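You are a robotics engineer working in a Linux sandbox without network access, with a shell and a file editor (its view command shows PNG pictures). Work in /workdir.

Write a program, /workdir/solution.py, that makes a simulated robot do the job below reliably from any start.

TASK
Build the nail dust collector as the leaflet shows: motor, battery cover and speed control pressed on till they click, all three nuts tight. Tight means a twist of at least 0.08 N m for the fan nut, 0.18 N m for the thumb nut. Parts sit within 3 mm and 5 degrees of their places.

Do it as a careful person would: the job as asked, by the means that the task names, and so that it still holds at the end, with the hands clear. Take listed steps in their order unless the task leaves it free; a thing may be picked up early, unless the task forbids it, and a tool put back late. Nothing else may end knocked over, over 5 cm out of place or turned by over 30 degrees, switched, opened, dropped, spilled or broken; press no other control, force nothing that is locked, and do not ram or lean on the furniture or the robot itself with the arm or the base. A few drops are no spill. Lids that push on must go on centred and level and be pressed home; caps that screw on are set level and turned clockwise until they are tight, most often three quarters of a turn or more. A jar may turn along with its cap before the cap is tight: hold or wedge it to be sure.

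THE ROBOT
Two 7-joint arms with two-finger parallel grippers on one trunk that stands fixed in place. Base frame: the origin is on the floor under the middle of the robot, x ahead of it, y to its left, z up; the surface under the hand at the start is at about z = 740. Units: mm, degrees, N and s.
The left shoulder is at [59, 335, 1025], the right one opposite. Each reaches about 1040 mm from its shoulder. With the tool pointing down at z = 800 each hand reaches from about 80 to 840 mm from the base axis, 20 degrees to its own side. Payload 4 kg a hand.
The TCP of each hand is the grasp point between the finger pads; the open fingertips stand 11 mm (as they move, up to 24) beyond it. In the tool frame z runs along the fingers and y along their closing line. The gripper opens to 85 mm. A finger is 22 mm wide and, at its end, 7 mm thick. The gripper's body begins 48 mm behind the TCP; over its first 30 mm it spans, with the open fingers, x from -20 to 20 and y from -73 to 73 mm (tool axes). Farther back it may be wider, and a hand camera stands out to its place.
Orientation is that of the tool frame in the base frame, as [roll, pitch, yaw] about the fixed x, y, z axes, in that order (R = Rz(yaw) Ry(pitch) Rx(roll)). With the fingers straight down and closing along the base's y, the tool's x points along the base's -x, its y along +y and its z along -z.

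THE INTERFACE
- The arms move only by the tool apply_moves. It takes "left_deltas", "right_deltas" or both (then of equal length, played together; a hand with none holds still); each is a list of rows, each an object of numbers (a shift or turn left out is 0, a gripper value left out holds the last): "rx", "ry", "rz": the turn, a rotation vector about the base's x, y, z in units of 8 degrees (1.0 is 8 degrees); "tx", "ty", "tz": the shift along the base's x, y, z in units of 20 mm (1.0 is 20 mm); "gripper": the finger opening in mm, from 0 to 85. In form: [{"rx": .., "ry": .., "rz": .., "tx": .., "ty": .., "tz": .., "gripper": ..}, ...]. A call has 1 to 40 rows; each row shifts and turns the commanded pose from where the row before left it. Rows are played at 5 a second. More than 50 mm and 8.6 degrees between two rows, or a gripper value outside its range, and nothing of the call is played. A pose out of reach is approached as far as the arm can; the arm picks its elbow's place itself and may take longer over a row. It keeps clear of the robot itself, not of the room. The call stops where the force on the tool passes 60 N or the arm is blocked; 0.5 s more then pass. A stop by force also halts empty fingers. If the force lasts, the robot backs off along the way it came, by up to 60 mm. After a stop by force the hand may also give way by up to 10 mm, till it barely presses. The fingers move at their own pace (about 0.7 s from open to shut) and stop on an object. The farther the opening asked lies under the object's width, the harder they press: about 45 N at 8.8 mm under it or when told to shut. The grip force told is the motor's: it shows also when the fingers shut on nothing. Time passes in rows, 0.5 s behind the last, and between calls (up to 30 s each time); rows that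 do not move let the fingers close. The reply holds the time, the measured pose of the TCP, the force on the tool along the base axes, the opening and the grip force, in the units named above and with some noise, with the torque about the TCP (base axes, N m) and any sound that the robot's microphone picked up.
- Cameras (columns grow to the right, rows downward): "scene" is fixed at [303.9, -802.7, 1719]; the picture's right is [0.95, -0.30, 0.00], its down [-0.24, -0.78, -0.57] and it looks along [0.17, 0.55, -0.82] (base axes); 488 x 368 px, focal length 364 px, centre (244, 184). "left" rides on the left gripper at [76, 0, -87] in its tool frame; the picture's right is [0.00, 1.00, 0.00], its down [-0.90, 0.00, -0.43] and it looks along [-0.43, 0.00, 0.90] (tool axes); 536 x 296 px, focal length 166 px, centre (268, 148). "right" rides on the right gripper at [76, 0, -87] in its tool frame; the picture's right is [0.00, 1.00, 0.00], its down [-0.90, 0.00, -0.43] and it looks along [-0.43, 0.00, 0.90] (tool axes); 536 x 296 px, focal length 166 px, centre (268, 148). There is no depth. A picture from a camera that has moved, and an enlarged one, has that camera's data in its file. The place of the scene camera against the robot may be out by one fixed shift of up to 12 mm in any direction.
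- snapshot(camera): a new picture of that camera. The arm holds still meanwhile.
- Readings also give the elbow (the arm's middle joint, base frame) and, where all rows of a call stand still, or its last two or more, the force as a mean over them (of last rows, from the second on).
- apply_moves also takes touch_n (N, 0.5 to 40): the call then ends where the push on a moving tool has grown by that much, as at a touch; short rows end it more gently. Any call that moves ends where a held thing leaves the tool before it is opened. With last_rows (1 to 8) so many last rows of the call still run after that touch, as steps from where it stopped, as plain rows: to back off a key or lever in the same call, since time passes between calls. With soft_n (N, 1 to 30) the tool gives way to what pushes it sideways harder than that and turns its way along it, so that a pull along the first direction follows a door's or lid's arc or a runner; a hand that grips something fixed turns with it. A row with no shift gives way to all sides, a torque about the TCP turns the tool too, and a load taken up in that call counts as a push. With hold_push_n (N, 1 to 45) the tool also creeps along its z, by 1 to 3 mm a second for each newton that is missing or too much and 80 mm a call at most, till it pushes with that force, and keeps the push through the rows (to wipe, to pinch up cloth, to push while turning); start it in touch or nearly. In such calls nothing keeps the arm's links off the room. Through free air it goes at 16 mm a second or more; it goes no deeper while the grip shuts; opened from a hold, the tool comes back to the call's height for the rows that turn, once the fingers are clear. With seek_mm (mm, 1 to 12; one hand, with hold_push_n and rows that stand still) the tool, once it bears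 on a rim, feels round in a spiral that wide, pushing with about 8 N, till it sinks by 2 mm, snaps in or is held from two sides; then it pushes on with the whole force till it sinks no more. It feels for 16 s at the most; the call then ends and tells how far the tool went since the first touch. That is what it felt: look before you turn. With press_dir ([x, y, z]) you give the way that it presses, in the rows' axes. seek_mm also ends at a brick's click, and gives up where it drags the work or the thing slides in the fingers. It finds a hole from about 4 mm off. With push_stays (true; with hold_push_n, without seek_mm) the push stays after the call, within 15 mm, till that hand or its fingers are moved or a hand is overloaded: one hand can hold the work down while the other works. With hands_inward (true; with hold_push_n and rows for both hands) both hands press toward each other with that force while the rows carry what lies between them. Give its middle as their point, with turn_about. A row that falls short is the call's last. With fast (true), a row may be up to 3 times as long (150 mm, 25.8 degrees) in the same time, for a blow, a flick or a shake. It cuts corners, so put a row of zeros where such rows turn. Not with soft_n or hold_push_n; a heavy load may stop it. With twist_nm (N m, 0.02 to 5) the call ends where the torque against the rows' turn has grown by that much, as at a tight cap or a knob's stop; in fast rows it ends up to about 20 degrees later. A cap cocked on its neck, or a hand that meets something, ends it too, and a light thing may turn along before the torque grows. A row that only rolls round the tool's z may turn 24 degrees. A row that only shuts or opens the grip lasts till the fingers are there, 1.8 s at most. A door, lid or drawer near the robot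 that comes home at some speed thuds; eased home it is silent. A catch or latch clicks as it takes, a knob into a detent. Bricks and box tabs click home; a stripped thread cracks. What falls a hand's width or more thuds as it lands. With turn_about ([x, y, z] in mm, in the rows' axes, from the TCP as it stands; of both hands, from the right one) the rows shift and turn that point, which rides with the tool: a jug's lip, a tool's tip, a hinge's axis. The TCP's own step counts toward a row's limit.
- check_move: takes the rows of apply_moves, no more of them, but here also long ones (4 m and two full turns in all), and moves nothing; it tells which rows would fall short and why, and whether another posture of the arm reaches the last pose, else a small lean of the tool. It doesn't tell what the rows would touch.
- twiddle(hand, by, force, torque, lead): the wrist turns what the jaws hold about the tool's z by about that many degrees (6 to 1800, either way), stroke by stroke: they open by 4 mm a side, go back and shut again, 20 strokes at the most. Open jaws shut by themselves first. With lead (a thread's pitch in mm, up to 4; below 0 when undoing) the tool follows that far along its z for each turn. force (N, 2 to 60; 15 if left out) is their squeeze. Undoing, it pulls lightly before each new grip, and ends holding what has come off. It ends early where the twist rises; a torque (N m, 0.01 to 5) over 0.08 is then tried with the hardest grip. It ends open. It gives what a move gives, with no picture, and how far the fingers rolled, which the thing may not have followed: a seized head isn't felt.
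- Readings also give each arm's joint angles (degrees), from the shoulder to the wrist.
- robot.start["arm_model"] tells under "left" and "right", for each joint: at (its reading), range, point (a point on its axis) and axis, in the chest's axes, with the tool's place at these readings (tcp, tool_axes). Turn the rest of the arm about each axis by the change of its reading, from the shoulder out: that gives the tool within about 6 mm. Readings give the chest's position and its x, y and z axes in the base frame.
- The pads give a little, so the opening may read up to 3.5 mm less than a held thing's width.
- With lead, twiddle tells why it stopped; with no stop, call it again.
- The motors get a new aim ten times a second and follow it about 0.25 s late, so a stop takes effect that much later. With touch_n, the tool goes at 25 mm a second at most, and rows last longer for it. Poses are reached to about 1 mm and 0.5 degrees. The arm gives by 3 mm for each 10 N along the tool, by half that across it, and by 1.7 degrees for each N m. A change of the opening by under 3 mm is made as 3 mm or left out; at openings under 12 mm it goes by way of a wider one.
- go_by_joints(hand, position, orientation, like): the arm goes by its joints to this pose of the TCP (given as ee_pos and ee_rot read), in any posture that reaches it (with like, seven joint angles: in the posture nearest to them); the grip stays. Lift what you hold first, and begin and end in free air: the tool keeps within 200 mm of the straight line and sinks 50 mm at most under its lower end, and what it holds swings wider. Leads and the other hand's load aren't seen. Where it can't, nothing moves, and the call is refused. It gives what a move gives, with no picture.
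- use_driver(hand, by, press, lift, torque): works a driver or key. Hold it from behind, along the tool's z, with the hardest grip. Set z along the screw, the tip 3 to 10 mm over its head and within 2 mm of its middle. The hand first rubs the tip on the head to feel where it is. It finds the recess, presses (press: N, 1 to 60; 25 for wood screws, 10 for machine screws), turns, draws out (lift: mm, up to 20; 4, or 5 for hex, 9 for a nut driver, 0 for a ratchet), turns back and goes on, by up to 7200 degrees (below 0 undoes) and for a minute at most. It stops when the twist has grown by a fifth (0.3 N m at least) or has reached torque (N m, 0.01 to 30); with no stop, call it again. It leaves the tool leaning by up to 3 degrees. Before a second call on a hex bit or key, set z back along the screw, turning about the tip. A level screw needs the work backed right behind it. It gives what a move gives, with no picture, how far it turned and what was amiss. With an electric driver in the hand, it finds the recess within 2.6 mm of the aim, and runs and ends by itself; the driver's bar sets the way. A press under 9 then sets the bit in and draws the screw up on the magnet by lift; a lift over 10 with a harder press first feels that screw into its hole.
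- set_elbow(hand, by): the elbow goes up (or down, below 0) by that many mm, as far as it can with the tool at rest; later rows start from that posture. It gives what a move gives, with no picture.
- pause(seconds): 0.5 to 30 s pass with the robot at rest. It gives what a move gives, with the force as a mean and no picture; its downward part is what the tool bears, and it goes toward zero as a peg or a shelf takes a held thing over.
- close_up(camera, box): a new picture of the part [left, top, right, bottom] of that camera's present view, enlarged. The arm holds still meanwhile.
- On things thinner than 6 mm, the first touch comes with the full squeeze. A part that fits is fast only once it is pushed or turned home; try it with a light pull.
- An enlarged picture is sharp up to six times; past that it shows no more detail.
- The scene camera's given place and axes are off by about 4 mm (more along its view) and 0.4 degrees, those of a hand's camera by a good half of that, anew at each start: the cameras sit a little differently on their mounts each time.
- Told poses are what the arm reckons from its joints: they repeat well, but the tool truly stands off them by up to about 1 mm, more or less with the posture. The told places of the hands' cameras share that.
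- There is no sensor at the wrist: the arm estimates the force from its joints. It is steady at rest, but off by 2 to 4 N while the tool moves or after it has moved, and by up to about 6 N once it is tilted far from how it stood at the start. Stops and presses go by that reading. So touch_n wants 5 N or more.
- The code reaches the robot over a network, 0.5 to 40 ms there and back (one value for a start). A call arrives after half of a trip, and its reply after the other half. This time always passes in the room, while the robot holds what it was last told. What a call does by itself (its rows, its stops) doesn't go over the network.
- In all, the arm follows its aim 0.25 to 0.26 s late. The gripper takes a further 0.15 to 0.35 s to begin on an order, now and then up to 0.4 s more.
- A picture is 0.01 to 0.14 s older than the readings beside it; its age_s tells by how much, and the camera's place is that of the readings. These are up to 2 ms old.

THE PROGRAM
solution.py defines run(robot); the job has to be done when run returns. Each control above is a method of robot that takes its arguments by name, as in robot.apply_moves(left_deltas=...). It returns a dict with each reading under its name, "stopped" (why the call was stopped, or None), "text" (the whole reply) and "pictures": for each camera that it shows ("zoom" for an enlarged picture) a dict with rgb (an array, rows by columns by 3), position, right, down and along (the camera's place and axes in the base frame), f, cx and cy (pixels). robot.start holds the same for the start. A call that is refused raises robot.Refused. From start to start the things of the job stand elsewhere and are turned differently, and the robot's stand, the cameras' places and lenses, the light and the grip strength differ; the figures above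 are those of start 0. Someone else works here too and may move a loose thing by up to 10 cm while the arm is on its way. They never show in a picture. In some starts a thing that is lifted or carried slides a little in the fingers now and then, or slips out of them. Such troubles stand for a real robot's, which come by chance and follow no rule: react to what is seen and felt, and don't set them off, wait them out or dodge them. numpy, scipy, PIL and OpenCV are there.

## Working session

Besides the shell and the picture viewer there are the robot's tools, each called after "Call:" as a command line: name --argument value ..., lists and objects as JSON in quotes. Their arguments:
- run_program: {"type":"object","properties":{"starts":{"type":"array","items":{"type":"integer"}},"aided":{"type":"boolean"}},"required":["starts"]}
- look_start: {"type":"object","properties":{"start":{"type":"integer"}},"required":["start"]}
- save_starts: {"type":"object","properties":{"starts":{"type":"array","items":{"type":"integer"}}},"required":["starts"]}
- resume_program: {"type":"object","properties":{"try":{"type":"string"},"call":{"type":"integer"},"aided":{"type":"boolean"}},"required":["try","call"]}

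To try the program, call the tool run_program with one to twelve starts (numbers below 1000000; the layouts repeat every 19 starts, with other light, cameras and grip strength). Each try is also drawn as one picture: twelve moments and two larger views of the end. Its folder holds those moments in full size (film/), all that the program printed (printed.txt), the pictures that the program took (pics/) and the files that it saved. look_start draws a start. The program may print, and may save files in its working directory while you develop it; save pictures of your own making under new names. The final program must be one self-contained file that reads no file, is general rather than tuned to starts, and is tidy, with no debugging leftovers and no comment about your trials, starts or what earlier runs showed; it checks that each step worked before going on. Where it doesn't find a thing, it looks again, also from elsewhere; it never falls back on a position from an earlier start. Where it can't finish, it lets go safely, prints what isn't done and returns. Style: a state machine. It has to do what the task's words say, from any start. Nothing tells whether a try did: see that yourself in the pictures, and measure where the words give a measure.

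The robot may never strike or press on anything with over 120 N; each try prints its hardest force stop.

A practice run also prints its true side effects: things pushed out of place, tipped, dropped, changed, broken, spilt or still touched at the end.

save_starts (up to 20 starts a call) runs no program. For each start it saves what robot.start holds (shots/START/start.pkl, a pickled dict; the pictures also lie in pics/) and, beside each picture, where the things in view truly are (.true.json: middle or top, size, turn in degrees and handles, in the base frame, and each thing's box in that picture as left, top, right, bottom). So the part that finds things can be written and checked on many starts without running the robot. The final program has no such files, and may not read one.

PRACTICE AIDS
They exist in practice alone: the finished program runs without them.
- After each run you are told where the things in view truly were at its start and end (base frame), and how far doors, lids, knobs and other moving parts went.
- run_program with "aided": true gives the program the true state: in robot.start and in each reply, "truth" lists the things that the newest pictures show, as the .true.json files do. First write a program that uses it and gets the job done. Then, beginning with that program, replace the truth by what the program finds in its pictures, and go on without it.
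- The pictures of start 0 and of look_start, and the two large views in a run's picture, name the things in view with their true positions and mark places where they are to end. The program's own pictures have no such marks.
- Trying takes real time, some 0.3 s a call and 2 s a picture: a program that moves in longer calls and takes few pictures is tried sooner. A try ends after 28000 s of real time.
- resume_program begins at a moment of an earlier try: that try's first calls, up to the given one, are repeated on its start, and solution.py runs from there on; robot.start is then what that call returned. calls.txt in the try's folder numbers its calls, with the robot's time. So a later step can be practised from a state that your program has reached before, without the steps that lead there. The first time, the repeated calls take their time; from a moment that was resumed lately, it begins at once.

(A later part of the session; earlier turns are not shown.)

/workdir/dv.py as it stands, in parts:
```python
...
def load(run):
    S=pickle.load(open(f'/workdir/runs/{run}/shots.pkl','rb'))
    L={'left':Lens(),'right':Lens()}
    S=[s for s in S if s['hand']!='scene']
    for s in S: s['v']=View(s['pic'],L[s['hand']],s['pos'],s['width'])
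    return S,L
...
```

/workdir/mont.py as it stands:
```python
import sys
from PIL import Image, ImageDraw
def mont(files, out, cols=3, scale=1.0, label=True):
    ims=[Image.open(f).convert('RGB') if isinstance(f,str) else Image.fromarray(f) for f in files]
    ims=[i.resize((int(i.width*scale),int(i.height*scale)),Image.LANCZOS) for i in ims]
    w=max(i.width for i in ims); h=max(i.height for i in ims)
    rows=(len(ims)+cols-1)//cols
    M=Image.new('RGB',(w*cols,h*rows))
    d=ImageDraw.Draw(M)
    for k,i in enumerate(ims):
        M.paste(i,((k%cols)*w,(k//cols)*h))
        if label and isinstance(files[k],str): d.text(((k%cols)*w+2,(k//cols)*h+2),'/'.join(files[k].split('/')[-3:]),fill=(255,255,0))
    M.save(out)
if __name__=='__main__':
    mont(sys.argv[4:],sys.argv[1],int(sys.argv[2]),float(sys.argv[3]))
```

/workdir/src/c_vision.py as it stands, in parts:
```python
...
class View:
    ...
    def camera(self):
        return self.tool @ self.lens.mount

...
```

```bash
cd /workdir && cat src/e_plan.py && cat src/dev_truth.py src/dev_shim.py dv.py t_plan.py
```

```text
# ----------------------------------------------------------------------------
# What is where, and how to move it
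# ----------------------------------------------------------------------------

class World:
    """What is known of the things on the table."""

    def __init__(self):
        self.housing = None
        self.fixtures = []
        self.loose = []
        self.done = 0
        self.area = None

    @property
    def step(self):
        return STEPS[self.done]

    def built(self):
        return [Thing(step.kind, self.housing.pose @ step.place) for step in STEPS[:self.done]]

    def things(self, but=None):
        return [t for t in (self.housing, *self.built(), *self.fixtures, *self.loose) if t is not but]

    def lacking(self):
        """The kinds still to be built in of which too few are known."""
        wanted = [step.kind for step in STEPS[self.done:]]
        for thing in self.loose:
            if thing.kind in wanted:
                wanted.remove(thing.kind)
        return wanted

    def free_spots(self, part):
        """Points amid the things' first places, with the room that the part would have there."""
        low, high = self.area.min_bound, self.area.max_bound
        spots = vec(*itertools.product(np.arange(low[0], high[0], 25), np.arange(low[1], high[1], 25)))
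        spots = spots[(spots @ self.area.equations[:, :2].T + self.area.equations[:, 2]).max(1) < -25]
        clouds = np.vstack([thing.cloud[:, :2] for thing in self.things(but=part)])
        room = np.linalg.norm(spots[:, None] - clouds, axis=2).min(1)
        points = level(spots, TABLE + 1)
        inside = [t.shape.distance(t.pose.inverse()(points)) < 0 for t in self.things(but=part)]
        room[np.any(inside, 0)] = 0
        return spots, room - np.linalg.norm(part.shape.cloud[:, :2], axis=1).max()


@dataclass(eq=False)
class Move:
    """One arm takes a part, its tool at `grasp` in the part's frame, to `goal`.

    The goal of a final move is in the housing's frame; any other sets the part
    down where it can be taken better.
    """
    arm: Arm
    part: Thing
    grasp: Pose
    goal: Pose
    final: bool
    score: float


STROKE = 288.0


def clears_table(tool, opening):
    cloud = hand_shape(round(opening)).cloud
    return np.all(tool(cloud)[:, 2] > TABLE + np.where(cloud[:, 2] < -40, 10.0, 1.3))


def room_for(arm, tool, opening, things):
    """The gap that the hand has at this pose; under zero if it cannot be there."""
    if arm.kinematics.comfortable(tool) is None or not clears_table(tool, opening):
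        return -1.0
    return Body(hand_shape(opening), tool).gap(things, 14.0)


def ease(arm, tool):
    """A small preference for a camera that faces away from the shoulder."""
    return -abs(wrap(tool.yaw - arm.kinematics.azimuth(tool.p))) / 100


def upright_grasp(kind, spin):
    return Pose((0, 0, kind.tips + fingertip(kind.width)), tool_down(spin))


def plan_final(world, arm, part, pose):
    """The best move that takes the part from this pose straight to its place, or None."""
    if pose.tilt > 10:
        return None
    step, kind, things = world.step, part.kind, world.things(but=part)

    def rated(tool, opening, least):
        room = room_for(arm, tool, opening, things)
        return room + ease(arm, tool) if room >= least else -math.inf

    take, grasp = max(((rated(pose @ g, kind.opening, 2.0), g) for g in
                       (upright_grasp(kind, spin) for spin in kind.spins)), key=lambda pair: pair[0])
    place = world.housing.pose @ step.place
    spins = kind.spins
    if step.screws:
        spins = [arm.kinematics.azimuth(place.p) + STROKE / 2 - (place @ grasp).yaw]
    put, spin = max((rated((place @ upright(0, 0, step.rest, spin)) @ grasp, round(kind.width + 6), 0.0), spin)
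                    for spin in spins)
    if take + put == -math.inf:
        return None
    return Move(arm, part, grasp, step.place @ upright(0, 0, 0, spin), True, take + put / 4)


def leaning_grasps(arm, part, things, to_stand):
    """The grasps that the arm can take, leaning if need be, with their scores, the best first."""
    kind, found = part.kind, []
    alone = [Body(kind.shape, Pose())]
    leans = range(-130, 131, 5) if part.pose.tilt > 45 else range(-40, 41, 8)
    for spin, lean in itertools.product(kind.spins, leans):
        R = tool_down(spin, lean)
        _, slant, downward = (part.pose.R @ R)[2]
        if abs(slant) > 0.3 or downward > -0.7:
            continue
        for aside, depth in ((0, 9), (3, 7), (6, 5), (0, 5)):
            on_pad = vec(-np.sign(lean) * aside, 0, fingertip(kind.width) - depth)
            grasp = Pose(vec(0, 0, kind.tips + 6) - R @ on_pad, R) if lean else upright_grasp(kind, spin)
            tool = part.pose @ grasp
            if not clears_table(tool, kind.width) or to_stand and not clears_table(grasp.raised(TABLE), kind.width):
                continue
            room = room_for(arm, tool, kind.opening, things)
            if room >= 2.0 and Body(hand_shape(kind.opening), grasp).gap(alone) > 0.8:
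                steepest = max(180 - tool.tilt, abs(lean) * to_stand)
                found.append((room + ease(arm, tool) + depth / 3 - steepest / 8 - 10 * abs(slant), grasp))
            break
    return sorted(found, key=lambda pair: -pair[0])


def plan_set_down(world, arm, part, grasps, attitude, onward):
    """The best move that rests the part in that attitude on a free spot, or None.

    `onward` rates what can be done with it from there, or gives None.
    """
    things, place = world.things(but=part), (world.housing.pose @ world.step.place).p
    spots, rooms = world.free_spots(part)
    merit = np.minimum(rooms, 70) - 0.05 * (np.linalg.norm(spots - part.pose.p[:2], axis=1)
                                            + np.linalg.norm(spots - place[:2], axis=1))
    moves, tried = [], []
    for index in np.argsort(-merit):
        if rooms[index] < 5 or any(norm(spots[index] - spot) < 40 for spot in tried):
            continue
        tried.append(spots[index])
        options = []
        for (score, grasp), yaw in itertools.product(grasps[:4], range(0, 360, 30)):
            goal = upright(*spots[index], 0, yaw) @ attitude
            room = room_for(arm, goal @ grasp, part.kind.opening, things)
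            if room >= 6.0:
                options.append(Move(arm, part, grasp, goal, False, score + room + ease(arm, goal @ grasp)))
        best = max(options, key=lambda move: move.score, default=None)
        prospect = onward(best.goal) if best else None
        if prospect is not None:
            best.score += prospect + merit[index] / 10
            moves.append(best)
        if len(moves) == 3:
            break
    return max(moves, key=lambda move: move.score, default=None)


def plan_standing(world, arms, arm, part):
    """Stands the part where a final move can start."""
    def onward(pose):
        moves = [plan_final(world, other, part, pose) for other in arms]
        return max((move.score for move in moves if move), default=None)

    grasps = leaning_grasps(arm, part, world.things(but=part), True)
    return plan_set_down(world, arm, part, grasps, upright(0, 0, TABLE), onward) if grasps else None


def plan_shifting(world, arms, arm, part):
    """Brings a lying part out to where it can be stood up."""
    def onward(pose):
        grasps = [leaning_grasps(other, Thing(part.kind, pose), things, True) for other in arms]
        return max((found[0][0] for found in grasps if found), default=None)

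    things = world.things(but=part)
    grasps = leaning_grasps(arm, part, things, False)
    attitude = Pose(UP * part.pose.p[2], part.pose.R)
    return plan_set_down(world, arm, part, grasps, attitude, onward) if grasps else None


def plan_move(world, arms, last_arm):
    """The next move for the present step, or None."""
    pairs = [(arm, part) for part in world.loose if part.kind is world.step.kind for arm in arms]
    for plan in (lambda arm, part: plan_final(world, arm, part, part.pose),
                 functools.partial(plan_standing, world, arms),
                 functools.partial(plan_shifting, world, arms)):
        moves = [move for move in itertools.starmap(plan, pairs) if move]
        if moves:
            return max(moves, key=lambda move: move.score + 2 * (move.arm is last_arm))
    return None
NAMES={'collector housing':HOUSING,'battery rack':RACK,'fan motor':MOTOR,'fan wheel':FAN,'fan nut':FAN_NUT,'battery':BATTERY,'battery cover':COVER,'speed control':KNOB,'pleated filter':FILTER,'top grille':GRILLE,'thumb nut':THUMB_NUT,'wrist pad':PAD}
def true_pose(t):
    k=NAMES[t['name']]; c=vec(*t['centre']); z=t['foot_top_z'][0]
    if k is HOUSING: return Pose(vec(c[0],c[1],TABLE)+rot_z(t['yaw']+90)@vec(25,35,0),rot_z(t['yaw']+90))
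    if k in (MOTOR,BATTERY) and t['tilt']>60:
        R=rot_z(t['yaw'])@rot_y(90); return Pose(vec(c[0],c[1],TABLE+k.width/2)-R[:,2]*t['size'][2]/2,R)
    return upright(c[0],c[1],z,t['yaw']+(90 if k is COVER else 0))


# ---- dev shim ----
import pickle, time as _time
np.set_printoptions(precision=1, suppress=True, linewidth=200)
DEV = dict(tag='', truth={}, clock=0.0, calls=0, shots=0, last_truth=None)
def log(*a):
    with open('log.txt', 'a') as f: print('%6.1f' % DEV['clock'], *a, file=f)
class Proxy:
    def __init__(s, robot):
        s._r = robot; s.start = robot.start; s.Refused = robot.Refused
    def __getattr__(s, name):
        fn = getattr(s._r, name)
        def call(**kw):
            DEV['calls'] += 1
            try: o = fn(**kw)
            except s._r.Refused as e:
                log('   #%d' % DEV['calls'], name, 'REFUSED', str(e)[:300]); raise
            if 'truth' in o and name in ('close_up', 'snapshot'): DEV['last_truth'] = o['truth']; DEV.setdefault('recent', []).extend(o['truth'])
            if 'clock' in o: DEV['clock'] = o['clock']
            if name in ('close_up', 'snapshot'): return o
            h = kw.get('hand') or ('left' if 'left_deltas' in kw else 'right')
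            rows = kw.get(h + '_deltas')
            d = ''
            if rows:
                t = [sum(r.get(k, 0) for r in rows) * u for k, u in (('tx', 20), ('ty', 20), ('tz', 20), ('rz', 8))]
                d = '%dr d(%.1f %.1f %.1f rz%.0f)' % (len(rows), *t) + (' g%.0f' % rows[0]['gripper'] if 'gripper' in rows[0] else '')
            opt = {k: v for k, v in kw.items() if 'deltas' not in k and k not in ('hand', 'position', 'orientation', 'like')}
            heard = [l for l in o['text'].splitlines() if l.startswith('heard')]
            R = Rotation.from_euler('xyz', o[h + '_ee_rot'], True).as_matrix()
            log('   #%d' % DEV['calls'], h[0], name[:5], d, opt or '', '->', np.array(o[h + '_ee_pos']), 'yaw %.1f ln %.1f' % (heading(R[:, 0]), 180 - Pose(R=R).tilt), 'F', np.array(o[h + '_ft_force']), 'Mz %.2f' % o[h + '_wrist_torque'][2],
                'w %.1f/%.0f' % (o[h + '_width'], o[h + '_finger_force']), ('q' + str(np.round(o[h + '_joint angles']).astype(int))) if name != 'apply_moves' else '', 'STOP:' + str(o['stopped'])[:70] if o.get('stopped') else '', *heard,
                'REACH' if 'out of reach' in o['text'] else '')
            return o
        return call
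_view_init = View.__init__
def _recording_init(self, picture, lens, position, opening):
    _view_init(self, picture, lens, position, opening)
    truth = list({(t['name'], tuple(t['centre'])): t for t in DEV.pop('recent', [])}.values())
    self.truth = truth
    hand = getattr(lens, 'hand', '')
    pic = dict(picture); pic['rgb'] = cv2.imencode('.png', np.asarray(pic['rgb']))[1].tobytes()
    with open('shots.pks', 'ab') as f:
        pickle.dump(dict(hand=hand, tag=DEV['tag'], pic=pic, pos=np.array(position), width=opening, truth=truth, mount=(lens.mount.p, lens.mount.R), call=DEV['calls'], n=DEV['shots'], extra=DEV.get('extra')), f)
    self.n = DEV['shots']; DEV['shots'] += 1
View.__init__ = _recording_init
_arm_init = Arm.__init__
def _named_init(self, robot, name):
    _arm_init(self, robot, name); self.lens.hand = name
Arm.__init__ = _named_init
import sys, pickle, glob, json, time, numpy as np, cv2
from mont import mont
for _f in ('a_geometry','b_shapes','c_vision'):
    exec(compile(open(f'/workdir/src/{_f}.py').read(),_f,'exec'))
import os
if os.path.exists('/workdir/src/c2_detect.py'): exec(compile(open('/workdir/src/c2_detect.py').read(),'c2','exec'))
np.set_printoptions(precision=2,suppress=True,linewidth=170)
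exec(open('/workdir/src/dev_truth.py').read())
def load(run):
    S=pickle.load(open(f'/workdir/runs/{run}/shots.pkl','rb'))
    L={'left':Lens(),'right':Lens()}
    S=[s for s in S if s['hand']!='scene']
    for s in S: s['v']=View(s['pic'],L[s['hand']],s['pos'],s['width'])
    return S,L
def draw(v,body,others=(),scale=2,im=None,reach=.8):
    if im is None: im=cv2.resize(v.rgb,None,fx=scale,fy=scale,interpolation=cv2.INTER_CUBIC)
    f=Profiles(v,body,others,2)
    if len(f.points):
        o,c=f.nearest(reach)
        for p,oo,cc in zip((v.project(f.points)+.5)*scale-.5,o,c):
            cv2.circle(im,tuple(np.round(p*8).astype(int).tolist()),9,(0,255,0) if cc>.5 and abs(oo)<max(.6,f.pixel) else (255,0,0) if cc>.5 else (0,128,255),-1,cv2.LINE_AA,3)
    return im
def text(im,t):
    cv2.putText(im,t,(4,18),0,.6,(255,255,0),1,cv2.LINE_AA); return im
def loads(run,own=True):
    S=[]; L={'left':Lens(),'right':Lens()}
    with open(f'/workdir/runs/{run}/shots.pks','rb') as f:
        while True:
            try: s=pickle.load(f)
            except EOFError: break
            s['pic']['rgb']=cv2.imdecode(np.frombuffer(s['pic']['rgb'],np.uint8),1)
            s['v']=View(s['pic'],L[s['hand']],s['pos'],s['width']); S.append(s)
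            if own: L[s['hand']].mount=Pose(*s['mount'])
    return S,L
from dv import *
for _f in ('d_arm','e_plan'): exec(compile(open(f'/workdir/src/{_f}.py').read(),_f,'exec'))
class R: pass
def truths(k):
    TT={}
    for c in ('scene','right','left'):
        for t in json.load(open(f'/workdir/shots/{k}/pics/000_{c}.true.json'))['things']: TT[(t['name'],tuple(t['centre']))]=t
    return [t for t in TT.values() if t['name'] in NAMES]
EXTRA={5:[],11:[],13:[],17:[]}
def world_of(k):
    w=World()
    for t in truths(k):
        th=Thing(NAMES[t['name']],true_pose(t))
        if th.kind is HOUSING: w.housing=th
        elif th.kind is RACK: w.fixtures.append(th)
        else: w.loose.append(th)
    w.area=ConvexHull(np.vstack([t.cloud[:,:2] for t in w.things()]))
    w.fixtures.append(Thing(LEAFLET,upright(*(w.housing.pose.p+vec(198,-25,0)))))
    return w
if __name__=='__main__':
  for k in map(int,sys.argv[1:]):
    r=R(); r.start=pickle.load(open(f'shots/{k}/start.pkl','rb')); arms=[Arm(r,h) for h in HANDS]
    w=world_of(k); last=None; out=[]; t0=time.time(); n=0
    while w.done<len(STEPS):
        if not [t for t in w.loose if t.kind is w.step.kind]: out.append('('+w.step.kind.name+' unseen)'); w.done+=1; continue
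        m=plan_move(w,arms,last); n+=1
        if m is None or n>4: out.append('**FAIL '+w.step.kind.name); w.done+=1; n=0; continue
        last=m.arm; T=m.part.pose@m.grasp
        if m.final:
            out.append('%s%s%.0f'%(m.part.kind.name[:3],m.arm.name[0].upper(),room_for(m.arm,T,m.part.kind.opening,w.things(but=m.part)))+('/%.1f'%room_for(m.arm,w.housing.pose@m.goal.raised(w.step.rest)@m.grasp,round(m.part.kind.width+6),w.things(but=m.part)) if k==0 else '')); w.loose.remove(m.part); w.done+=1; n=0
        else:
            out.append('[%s %s lean %.0f>%.0f room %.0f to %.0f,%.0f]'%(m.part.kind.name,m.arm.name[0].upper(),180-T.tilt,180-m.grasp.tilt,room_for(m.arm,T,m.part.kind.opening,w.things(but=m.part)),*m.goal.p[:2])); m.part.pose=m.goal
    print(k,'%.0fs'%(time.time()-t0),' '.join(out))
```

View /workdir/start0/pics/000_scene.png

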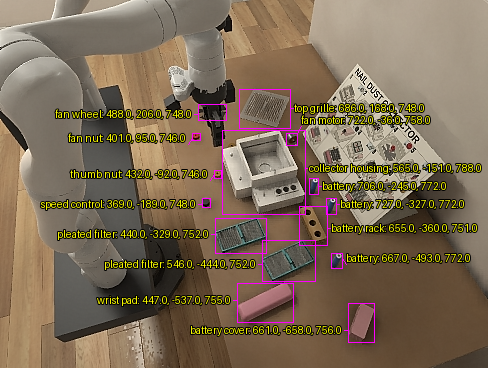

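```bash
cd /workdir && cat t1.py && cat mont.py last.sh && nproc && free -g && ls runs | tail -30 && python3 -c "
import json
for t in json.load(open('shots/0/pics/000_scene.true.json'))['things'][:3]: print(t)"
```

```text
def run(robot):
    robot=Proxy(robot)
    arms={h:Arm(robot,h) for h in HANDS}
    things=[t for t in robot.start['truth'] if t['name'] in NAMES]
    H=Body(HOUSING.shape,true_pose([t for t in things if t['name']=='collector housing'][0]))
    park=lambda a: a.jump(Pose((300,480*(1 if a.name=='left' else -1),1000),tool_down(0)))
    for a in arms.values(): park(a)
    for a in arms.values():
        c=H.pose(vec(-25,-35,0)); az=a.kinematics.azimuth(c); DEV['tag']='calib'
        for d in (-120,0,120):
            T=Pose(c+UP*190-rot_z(az+d)@vec(15,0,0),tool_down(az+d))
            try: a.jump(T); a.look(H.cloud)
            except Trouble as e: log(e)
        seen=set()
        for t in things:
            k=NAMES[t['name']]; P=true_pose(t); b=Body(k.shape,P)
            if k is HOUSING or (P.p[1]>H.pose.p[1]-35)!=(a.name=='left') or k in seen or P.p[0]>H.pose.p[0]+60 and k is not RACK: continue
            seen.add(k); DEV['tag']='part '+t['name']; DEV['extra']=t
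            c=vec(*t['centre']); az=a.kinematics.azimuth(c)
            z=max(t['foot_top_z'][1]+40,TABLE+(125 if norm(c[:2]-H.pose(vec(-25,-35,0))[:2])<230 or k is BATTERY else 95))
            for d in (-135,-45,45,135):
                T=Pose(vec(c[0],c[1],z),tool_down(az+d))
                if a.kinematics.comfortable(T) is None: continue
                if d==-135: a.rise(930); a.jump(T.at_height(930)); a.line(T)
                else: a.roll(-90)
                a.line(T); a.look(b.cloud)
                if k.shape.radius>60:
                    a.line(T.raised(60)); a.look(b.cloud); a.line(T)
            a.rise(930)
        park(a)
import sys
from PIL import Image, ImageDraw
def mont(files, out, cols=3, scale=1.0, label=True):
    ims=[Image.open(f).convert('RGB') if isinstance(f,str) else Image.fromarray(f) for f in files]
    ims=[i.resize((int(i.width*scale),int(i.height*scale)),Image.LANCZOS) for i in ims]
    w=max(i.width for i in ims); h=max(i.height for i in ims)
    rows=(len(ims)+cols-1)//cols
    M=Image.new('RGB',(w*cols,h*rows))
    d=ImageDraw.Draw(M)
    for k,i in enumerate(ims):
        M.paste(i,((k%cols)*w,(k//cols)*h))
        if label and isinstance(files[k],str): d.text(((k%cols)*w+2,(k//cols)*h+2),'/'.join(files[k].split('/')[-3:]),fill=(255,255,0))
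    M.save(out)
if __name__=='__main__':
    mont(sys.argv[4:],sys.argv[1],int(sys.argv[2]),float(sys.argv[3]))
#!/bin/bash
# usage: last.sh cols scale [first:last]  -> log + montage of the newest run
P=$(ls -d /workdir/runs/* | tail -1); echo $P; grep -v '^   q' $P/log.txt | cut -c1-${W:-420} | sed -e 's/ M \[[^]]*\]//' 
cd /workdir; python3 - <<EOP
import pickle,cv2
from mont import mont
S=pickle.load(open('$P/shots.pkl','rb'))[${3:-:}]
ims=[]
for s in S:
    im=cv2.resize(s['pic']['rgb'],None,fx=296/s['pic']['rgb'].shape[0],fy=296/s['pic']['rgb'].shape[0]).copy(); cv2.putText(im,s['tag'],(4,16),0,.6,(255,255,0),1); ims.append(im)
mont(ims,'v/a.png',$1,$2)
EOP
2
               total        used        free      shared  buff/cache   available
Mem:               3           0           3           0           0           3
Swap:              0           0           0
001_start0
003_start0
004_start0
005_start0
006_start2
007_start2
008_start2
009_start2
010_start2
011_start2
012_start2
013_start2
014_start2
015_start2
016_start2
017_start2
018_start2
019_start2
020_start0
020_start14
020_start17
020_start4
020_start5
020_start7
021_start15
021_start16
021_start3
021_start8
021_start9
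{'name': 'fan wheel', 'centre': [488.0, 206.0, 748.0], 'size': [108.0, 109.0, 17.0], 'yaw': -99.0, 'tilt': 0, 'foot_top_z': [740.0, 757.0], 'box': [198, 104, 226, 120]}
{'name': 'battery', 'centre': [667.0, -493.0, 772.0], 'size': [18.0, 18.0, 65.0], 'yaw': -144.0, 'tilt': 0, 'foot_top_z': [740.0, 805.0], 'box': [331, 253, 342, 268]}
{'name': 'battery', 'centre': [727.0, -327.0, 772.0], 'size': [18.0, 18.0, 65.0], 'yaw': 129.0, 'tilt': 0, 'foot_top_z': [740.0, 805.0], 'box': [326, 198, 336, 214]}
```

```bash
cd /workdir && cat > t_v.py <<'EOF'
from dv import *
ims=[]
for k in (0,4,5,7,14,17):
    S,L=load(f'020_start{k}')
    for s in S:
        if s['tag']=='survey': ims.append(s['v'].rgb); print(k,s['hand'],s['v'].rgb.shape,s['v'].f,s['v'].camera.p,s['v'].centre,len(s['truth']))
mont(ims[:12],'v/a.png',4,0.45); mont(ims[12:],'v/b.png',4,0.45)
EOF
python3 t_v.py; python3 - <<'EOF'
import json,collections
Z=collections.defaultdict(set)
for k in range(19):
    for c in ('scene','left','right'):
        for t in json.load(open(f'/workdir/shots/{k}/pics/000_{c}.true.json'))['things']: Z[t['name']].add((tuple(t['foot_top_z']),t['tilt']))
for n,z in Z.items(): print(n,z)
EOF
```

```text
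0 left (296, 536, 3) 247.4 [ 730.67  198.98 1169.67] [267.5 219.6] 16
0 left (296, 536, 3) 247.4 [ 419.34  250.17 1169.94] [267.5 219.6] 16
0 right (296, 536, 3) 247.4 [ 730.97 -399.61 1169.37] [267.5 219.6] 16
0 right (296, 536, 3) 247.4 [ 420.07 -400.07 1170.17] [267.5 219.6] 16
4 left (296, 536, 3) 247.4 [ 730.09  199.33 1169.75] [267.5 219.6] 16
4 left (296, 536, 3) 247.4 [ 419.92  250.15 1169.64] [267.5 219.6] 16
4 right (296, 536, 3) 247.4 [ 730.57 -399.81 1169.83] [267.5 219.6] 16
4 right (296, 536, 3) 247.4 [ 419.85 -399.81 1170.  ] [267.5 219.6] 14
5 left (296, 536, 3) 247.4 [ 730.47  199.9  1170.35] [267.5 219.6] 15
5 left (296, 536, 3) 247.4 [ 419.5   249.89 1169.59] [267.5 219.6] 15
5 right (296, 536, 3) 247.4 [ 730.38 -399.7  1169.42] [267.5 219.6] 16
5 right (296, 536, 3) 247.4 [ 420.42 -400.18 1169.82] [267.5 219.6] 14
7 left (296, 536, 3) 247.4 [ 729.9   199.89 1170.08] [267.5 219.6] 16
7 left (296, 536, 3) 247.4 [ 418.99  249.74 1170.34] [267.5 219.6] 16
7 right (296, 536, 3) 247.4 [ 729.89 -399.31 1169.75] [267.5 219.6] 15
7 right (296, 536, 3) 247.4 [ 419.97 -400.24 1170.06] [267.5 219.6] 14
14 left (296, 536, 3) 247.4 [ 730.2   199.59 1169.85] [267.5 219.6] 16
14 left (296, 536, 3) 247.4 [ 419.97  249.3  1169.62] [267.5 219.6] 16
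14 right (296, 536, 3) 247.4 [ 730.88 -400.25 1169.22] [267.5 219.6] 15
14 right (296, 536, 3) 247.4 [ 419.36 -400.22 1170.08] [267.5 219.6] 14
17 left (296, 536, 3) 247.4 [ 729.82  199.19 1170.11] [267.5 219.6] 16
17 left (296, 536, 3) 247.4 [ 419.72  250.04 1169.97] [267.5 219.6] 15
17 right (296, 536, 3) 247.4 [ 730.17 -400.27 1169.62] [267.5 219.6] 15
17 right (296, 536, 3) 247.4 [ 420.05 -399.46 1170.09] [267.5 219.6] 14
fan wheel {((740.0, 757.0), 0)}
battery {((740.0, 805.0), 0)}
pleated filter {((740.0, 765.0), 0)}
top grille {((740.0, 756.0), 0)}
wrist pad {((740.0, 771.0), 0)}
fan motor {((740.0, 776.0), 90)}
fan nut {((740.0, 751.0), 0)}
battery cover {((740.0, 773.0), 0)}
speed control {((740.0, 756.0), 0)}
thumb nut {((740.0, 752.0), 0)}
collector housing {((740.0, 837.0), 0)}
battery rack {((740.0, 762.0), 0)}
dust collector leaflet {((740.0, 1005.0), 0)}
```

View /workdir/v/a.png

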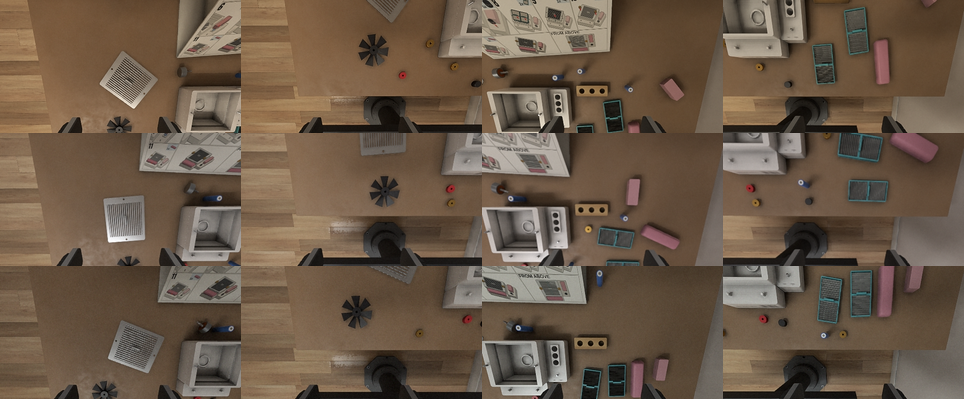

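View /workdir/v/b.png

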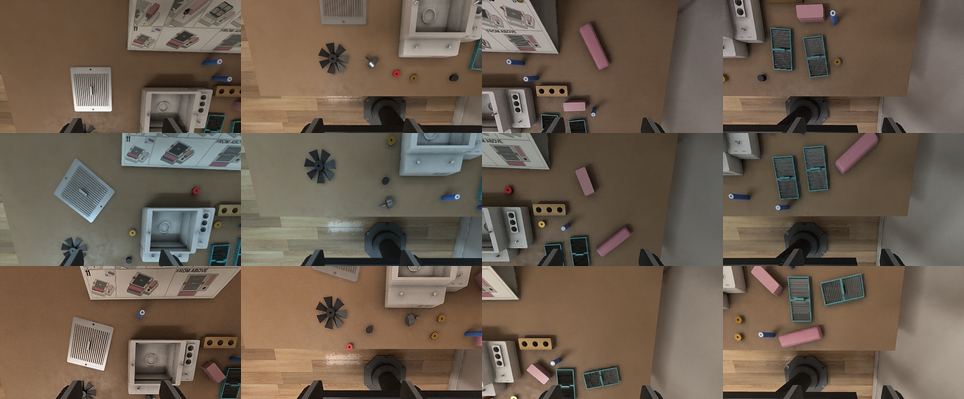

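```bash
cd /workdir && ls runs/018_start2 runs/019_start2 && grep -n "rz" runs/018_start2/log.txt | cut -c1-260 | head -40; python3 - <<'EOF'
import pickle,json
import numpy as np
for k in range(19):
    s=pickle.load(open(f'/workdir/shots/{k}/start.pkl','rb'))
    print(k,s['left_ee_pos'],s['left_ee_rot'],s['right_ee_pos'],s['right_ee_rot'],s['chest position'])
print(s['arm_model']['left']['range'])
EOF
```

```text
runs/018_start2:
calls.txt
film
film.png
log.txt
pics
printed.txt
shots.pkl
solution.py

runs/019_start2:
calls.txt
film
film.png
log.txt
pics
printed.txt
shots.pkl
solution.py
0 [512.7, 181.2, 999.3] [-179.9, 0.1, 180.0] [411.0, -206.2, 1083.0] [180.0, 0.0, -180.0] [-0.1, 0.1, 1024.7]
1 [449.4, 305.5, 1058.6] [180.0, -0.1, -180.0] [452.1, -80.5, 1104.3] [180.0, -0.1, -179.8] [0.0, 0.0, 1024.7]
2 [468.3, 416.8, 1058.2] [-180.0, 0.0, 180.0] [376.4, 19.5, 1018.2] [-180.0, 0.1, 180.0] [-0.0, 0.1, 1024.9]
3 [462.0, 286.4, 1073.6] [-180.0, 0.0, -179.9] [532.2, -109.5, 1022.3] [179.9, 0.1, -179.9] [0.3, -0.0, 1024.8]
4 [520.3, 158.3, 1014.3] [180.0, 0.0, -179.9] [486.2, -244.1, 1039.7] [180.0, 0.1, 180.0] [0.0, 0.1, 1024.8]
5 [437.0, 144.1, 1074.2] [-179.9, 0.1, -180.0] [412.0, -204.8, 1106.3] [179.9, 0.1, 180.0] [0.0, 0.2, 1024.7]
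6 [471.9, 268.9, 1104.0] [-180.0, 0.0, 179.9] [436.5, -144.5, 1058.8] [180.0, 0.0, -180.0] [0.0, -0.0, 1024.7]
7 [456.9, 294.0, 1089.4] [180.0, 0.1, 180.0] [449.2, -97.8, 1053.2] [-180.0, 0.0, 180.0] [0.0, -0.1, 1024.7]
8 [462.2, 423.0, 1023.2] [-180.0, 0.0, 179.9] [376.4, 16.0, 1041.8] [180.0, 0.0, -180.0] [0.0, -0.1, 1024.5]
9 [480.9, 253.1, 1059.1] [-180.0, 0.0, -179.9] [498.8, -214.8, 1029.4] [-180.0, -0.1, -180.0] [0.1, 0.2, 1024.6]
10 [515.2, 172.5, 1002.5] [-180.0, 0.0, 180.0] [409.8, -208.6, 1090.7] [180.0, 0.0, 180.0] [-0.1, -0.0, 1024.9]
11 [454.2, 298.5, 1078.5] [-180.0, 0.0, 180.0] [374.6, -34.9, 1105.5] [179.9, 0.0, 180.0] [-0.1, -0.2, 1024.8]
12 [450.7, 90.6, 1040.8] [180.0, 0.0, -180.0] [400.6, -225.8, 1096.5] [180.0, 0.1, 180.0] [-0.1, -0.1, 1024.7]
13 [474.8, 265.4, 1067.6] [180.0, 0.0, -179.7] [538.1, -75.7, 1006.9] [180.0, 0.0, 180.0] [0.2, -0.1, 1024.9]
14 [471.9, 269.3, 1002.4] [180.0, 0.0, 180.0] [447.3, -109.3, 1079.4] [179.9, 0.1, 179.9] [-0.1, -0.0, 1024.7]
15 [466.2, 420.2, 1035.8] [179.9, 0.0, -180.0] [531.7, -111.9, 1015.1] [-179.9, 0.0, 180.0] [0.0, 0.0, 1024.9]
16 [420.2, 187.2, 1106.1] [180.0, 0.1, 180.0] [427.8, -169.3, 1078.9] [180.0, 0.0, -180.0] [0.0, 0.1, 1024.6]
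17 [501.5, 376.3, 1067.9] [-180.0, 0.1, 180.0] [376.0, 5.8, 1053.0] [180.0, 0.0, 180.0] [-0.1, 0.0, 1024.7]
18 [504.9, 371.0, 1040.4] [-179.9, 0.0, -180.0] [374.4, -34.0, 1028.1] [-180.0, 0.0, 180.0] [0.3, 0.2, 1024.6]
[[-175.0, 175.0], [-126.0, 126.0], [-175.0, 175.0], [2.0, 145.0], [-175.0, 175.0], [-117.0, 117.0], [-175.0, 175.0]]
```

```bash
cd /workdir && sed -n '/^def run/,$p' runs/018_start2/solution.py | head -70; cut -c1-230 runs/018_start2/log.txt | head -50; tail -5 runs/018_start2/printed.txt
```

```text
def run(robot):
    b=Bot(robot); truth=truths(2)
    H=vec(490.3,84.5,740); h='left'
    def yaws(P):
        o=b.zoom(h,P+vec(0,0,95),4,'nut on'); d={t['name']:t for t in o['truth']}
        n=min([t for t in o['truth'] if t['name']=='thumb nut'],key=lambda t:norm(np.array(t['centre'][:2])-P[:2]))
        log('    nut',n['yaw'],n['centre'],n['foot_top_z'],n['tilt'],'housing',d['collector housing']['yaw'],d['collector housing']['centre'])
    P=H+vec(0,78,0)
    b.cmd[h]=Pose(vec(P[0],P[1]+.3,851.3),b.cmd[h].R)
    b.grip(h,22); roll(b,h,288,-0.8,tail=1); b.grip(h,33); roll(b,h,-288); b.grip(h,22); roll(b,h,264,-0.7,tail=1); b.grip(h,33); roll(b,h,-264,1.5); yaws(P)
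    for i in range(14):
        b.grip(h,10); z=b.cmd[h].p[2]
        roll(b,h,24,-2.5,step=6,tail=1); m=b.last[h+'_wrist_torque'][2]
        b.grip(h,33); log('  DROP',round(m-b.last[h+'_wrist_torque'][2],2)); yaws(P)
        b.move(h,b.cmd[h].at_height(z))
grip 22 l t542/4 [490.5 162.7 851.1]  F 0.3 0.2 0.9 Mz 0.06 w 25.2 19.8
roll 288 l t546/16 [490.2 162.9 849.9]  F -2.4 0.9 0.4 Mz 0.12 w 24.0 19.4
      yaw 123 -> -166 q [-17.3, 56.6, -71.6, 98.4, 57.6, 70.0, 95.8]
grip 33 l t547/17 [490.5 162.1 850. ]  F -0.2 -1.6 0.0 Mz 0.03 w 33.2 0.0
roll -288 l t552/21 [490.6 162.3 850.3]  F 0.5 -0.4 0.7 Mz 0.09 w 33.2 0.1
      yaw -165 -> 123 q [63.2, 54.7, 75.8, 101.6, -56.5, 71.5, -94.5]
grip 22 l t553/23 [491.  162.8 850.2]  F 3.9 -0.4 0.8 Mz -0.06 w 25.6 19.7
roll 264 l t557/33 [490.8 163.3 849.9]  F -1.0 1.7 1.3 Mz 0.06 w 24.0 17.3
      yaw 123 -> -142 q [-16.3, 54.1, -67.8, 98.2, 54.6, 67.3, 74.1]
grip 33 l t558/36 [489.9 162.  849.1]  F -0.6 -1.1 2.1 Mz 0.11 w 33.2 0.1
roll -264 l t562/40 [490.7 162.6 850. ]  F 0.0 -1.0 0.7 Mz 0.08 w 33.2 0.0
      yaw -142 -> 123 q [63.0, 54.7, 75.5, 101.3, -56.3, 71.6, -94.8]
    nut -74.0 [491.0, 163.0, 833.0] [827.0, 839.0] 0 housing -90.0 [465.0, 50.0, 788.0]
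grip 10 l t563/43 [490.7 162.9 850. ]  F -0.5 -1.3 -0.2 Mz 0.03 w 24.0 52.0
roll 24 l t565/48 [490.5 162.9 850. ]  F -1.5 -0.8 5.0 Mz 0.16 w 24.0 51.4
      yaw 123 -> 99 q [61.3, 51.1, 70.1, 101.3, -52.3, 67.5, -73.5]
grip 33 l t566/51 [490.6 162.8 850. ]  F -0.2 -1.1 -0.2 Mz 0.11 w 32.8 0.0
  DROP 0.05
    nut -103.0 [491.0, 163.0, 832.0] [826.0, 838.0] 0 housing -90.0 [465.0, 50.0, 788.0]
move l t567/52 [490.5 162.9 850. ] e[ 0.2  0.1 -1.3] F -0.2 -1.1 -0.1 Mz 0.12 w 32.8 0.1
grip 10 l t569/55 [490.5 162.9 850. ]  F -0.3 -1.0 0.0 Mz 0.11 w 24.0 51.1
roll 24 l t570/60 [490.4 162.9 850. ]  F -1.6 -2.0 5.8 Mz 0.11 w 24.0 51.6
      yaw 99 -> 75 q [59.2, 47.7, 64.3, 101.2, -48.1, 63.5, -53.1]
grip 33 l t572/64 [490.4 162.8 850. ]  F -0.4 -1.8 1.0 Mz 0.03 w 32.8 0.2
  DROP 0.08
    nut -127.0 [491.0, 163.0, 832.0] [826.0, 838.0] 0 housing -90.0 [465.0, 50.0, 788.0]
move l t572/66 [490.4 162.9 850. ] e[ 0.1  0.1 -1.3] F -0.4 -1.8 1.0 Mz 0.04 w 32.8 0.0
grip 10 l t574/69 [490.4 162.9 850. ]  F -0.3 -1.6 1.1 Mz 0.04 w 24.0 52.0
roll 24 l t576/74 [490.3 163.  850. ]  F -1.3 -0.4 5.6 Mz 0.05 w 24.0 51.7
      yaw 75 -> 51 q [56.6, 44.6, 58.1, 101.2, -43.5, 59.8, -33.1]
grip 33 l t577/77 [490.3 162.9 850.1]  F -0.4 -1.3 -0.6 Mz 0.06 w 32.8 0.0
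  DROP -0.01
    nut -151.0 [490.0, 163.0, 832.0] [826.0, 838.0] 0 housing -90.0 [465.0, 50.0, 788.0]
move l t578/78 [490.3 163.  849.9] e[ 0.   0.2 -1.4] F -0.4 -1.3 -0.6 Mz 0.06 w 32.8 0.2
grip 10 l t580/82 [490.  162.8 850. ]  F -2.0 0.0 0.3 Mz 0.12 w 24.0 51.5
roll 24 l t581/86 [489.9 163.  849.9]  F -3.1 0.3 5.5 Mz 0.0 w 24.0 51.5
      yaw 51 -> 27 q [53.3, 41.7, 51.4, 101.1, -38.4, 56.6, -13.3]
grip 33 l t583/89 [489.9 163.  849.9]  F 0.0 -2.2 1.4 Mz 0.08 w 32.8 0.0
  DROP -0.08
    nut -175.0 [490.0, 163.0, 832.0] [826.0, 838.0] 0 housing -90.0 [465.0, 50.0, 788.0]
move l t584/90 [490.  162.1 849.8] e[-0.3 -0.7 -1.5] F -0.5 -1.9 0.7 Mz 0.14 w 32.8 0.0
grip 10 l t585/93 [489.6 163.1 850. ]  F -1.4 0.7 1.5 Mz 0.07 w 24.0 51.7
roll 24 l t586/98 [489.5 163.4 849.9]  F -3.4 0.7 5.9 Mz 0.06 w 24.0 52.5
      yaw 27 -> 3 q [49.7, 39.3, 44.6, 100.9, -33.2, 53.9, 6.0]
grip 33 l t588/101 [489.6 163.4 849.9]  F 0.8 -0.5 1.6 Mz 0.05 w 32.8 0.1
  DROP 0.01
    nut 161.0 [490.0, 163.0, 832.0] [826.0, 838.0] 0 housing -90.0 [465.0, 50.0, 788.0]
move l t589/102 [489.7 162.3 850.8] e[-0.6 -0.5 -0.5] F -0.2 -0.4 0.8 Mz -0.02 w 32.8 0.1
grip 10 l t590/105 [490.2 163.4 850.3]  F -0.2 1.1 1.7 Mz 0.1 w 24.0 51.8
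roll 24 l t592/109 [490.2 163.4 850.2]  F -1.2 2.1 4.4 Mz 0.07 w 24.0 52.0
```

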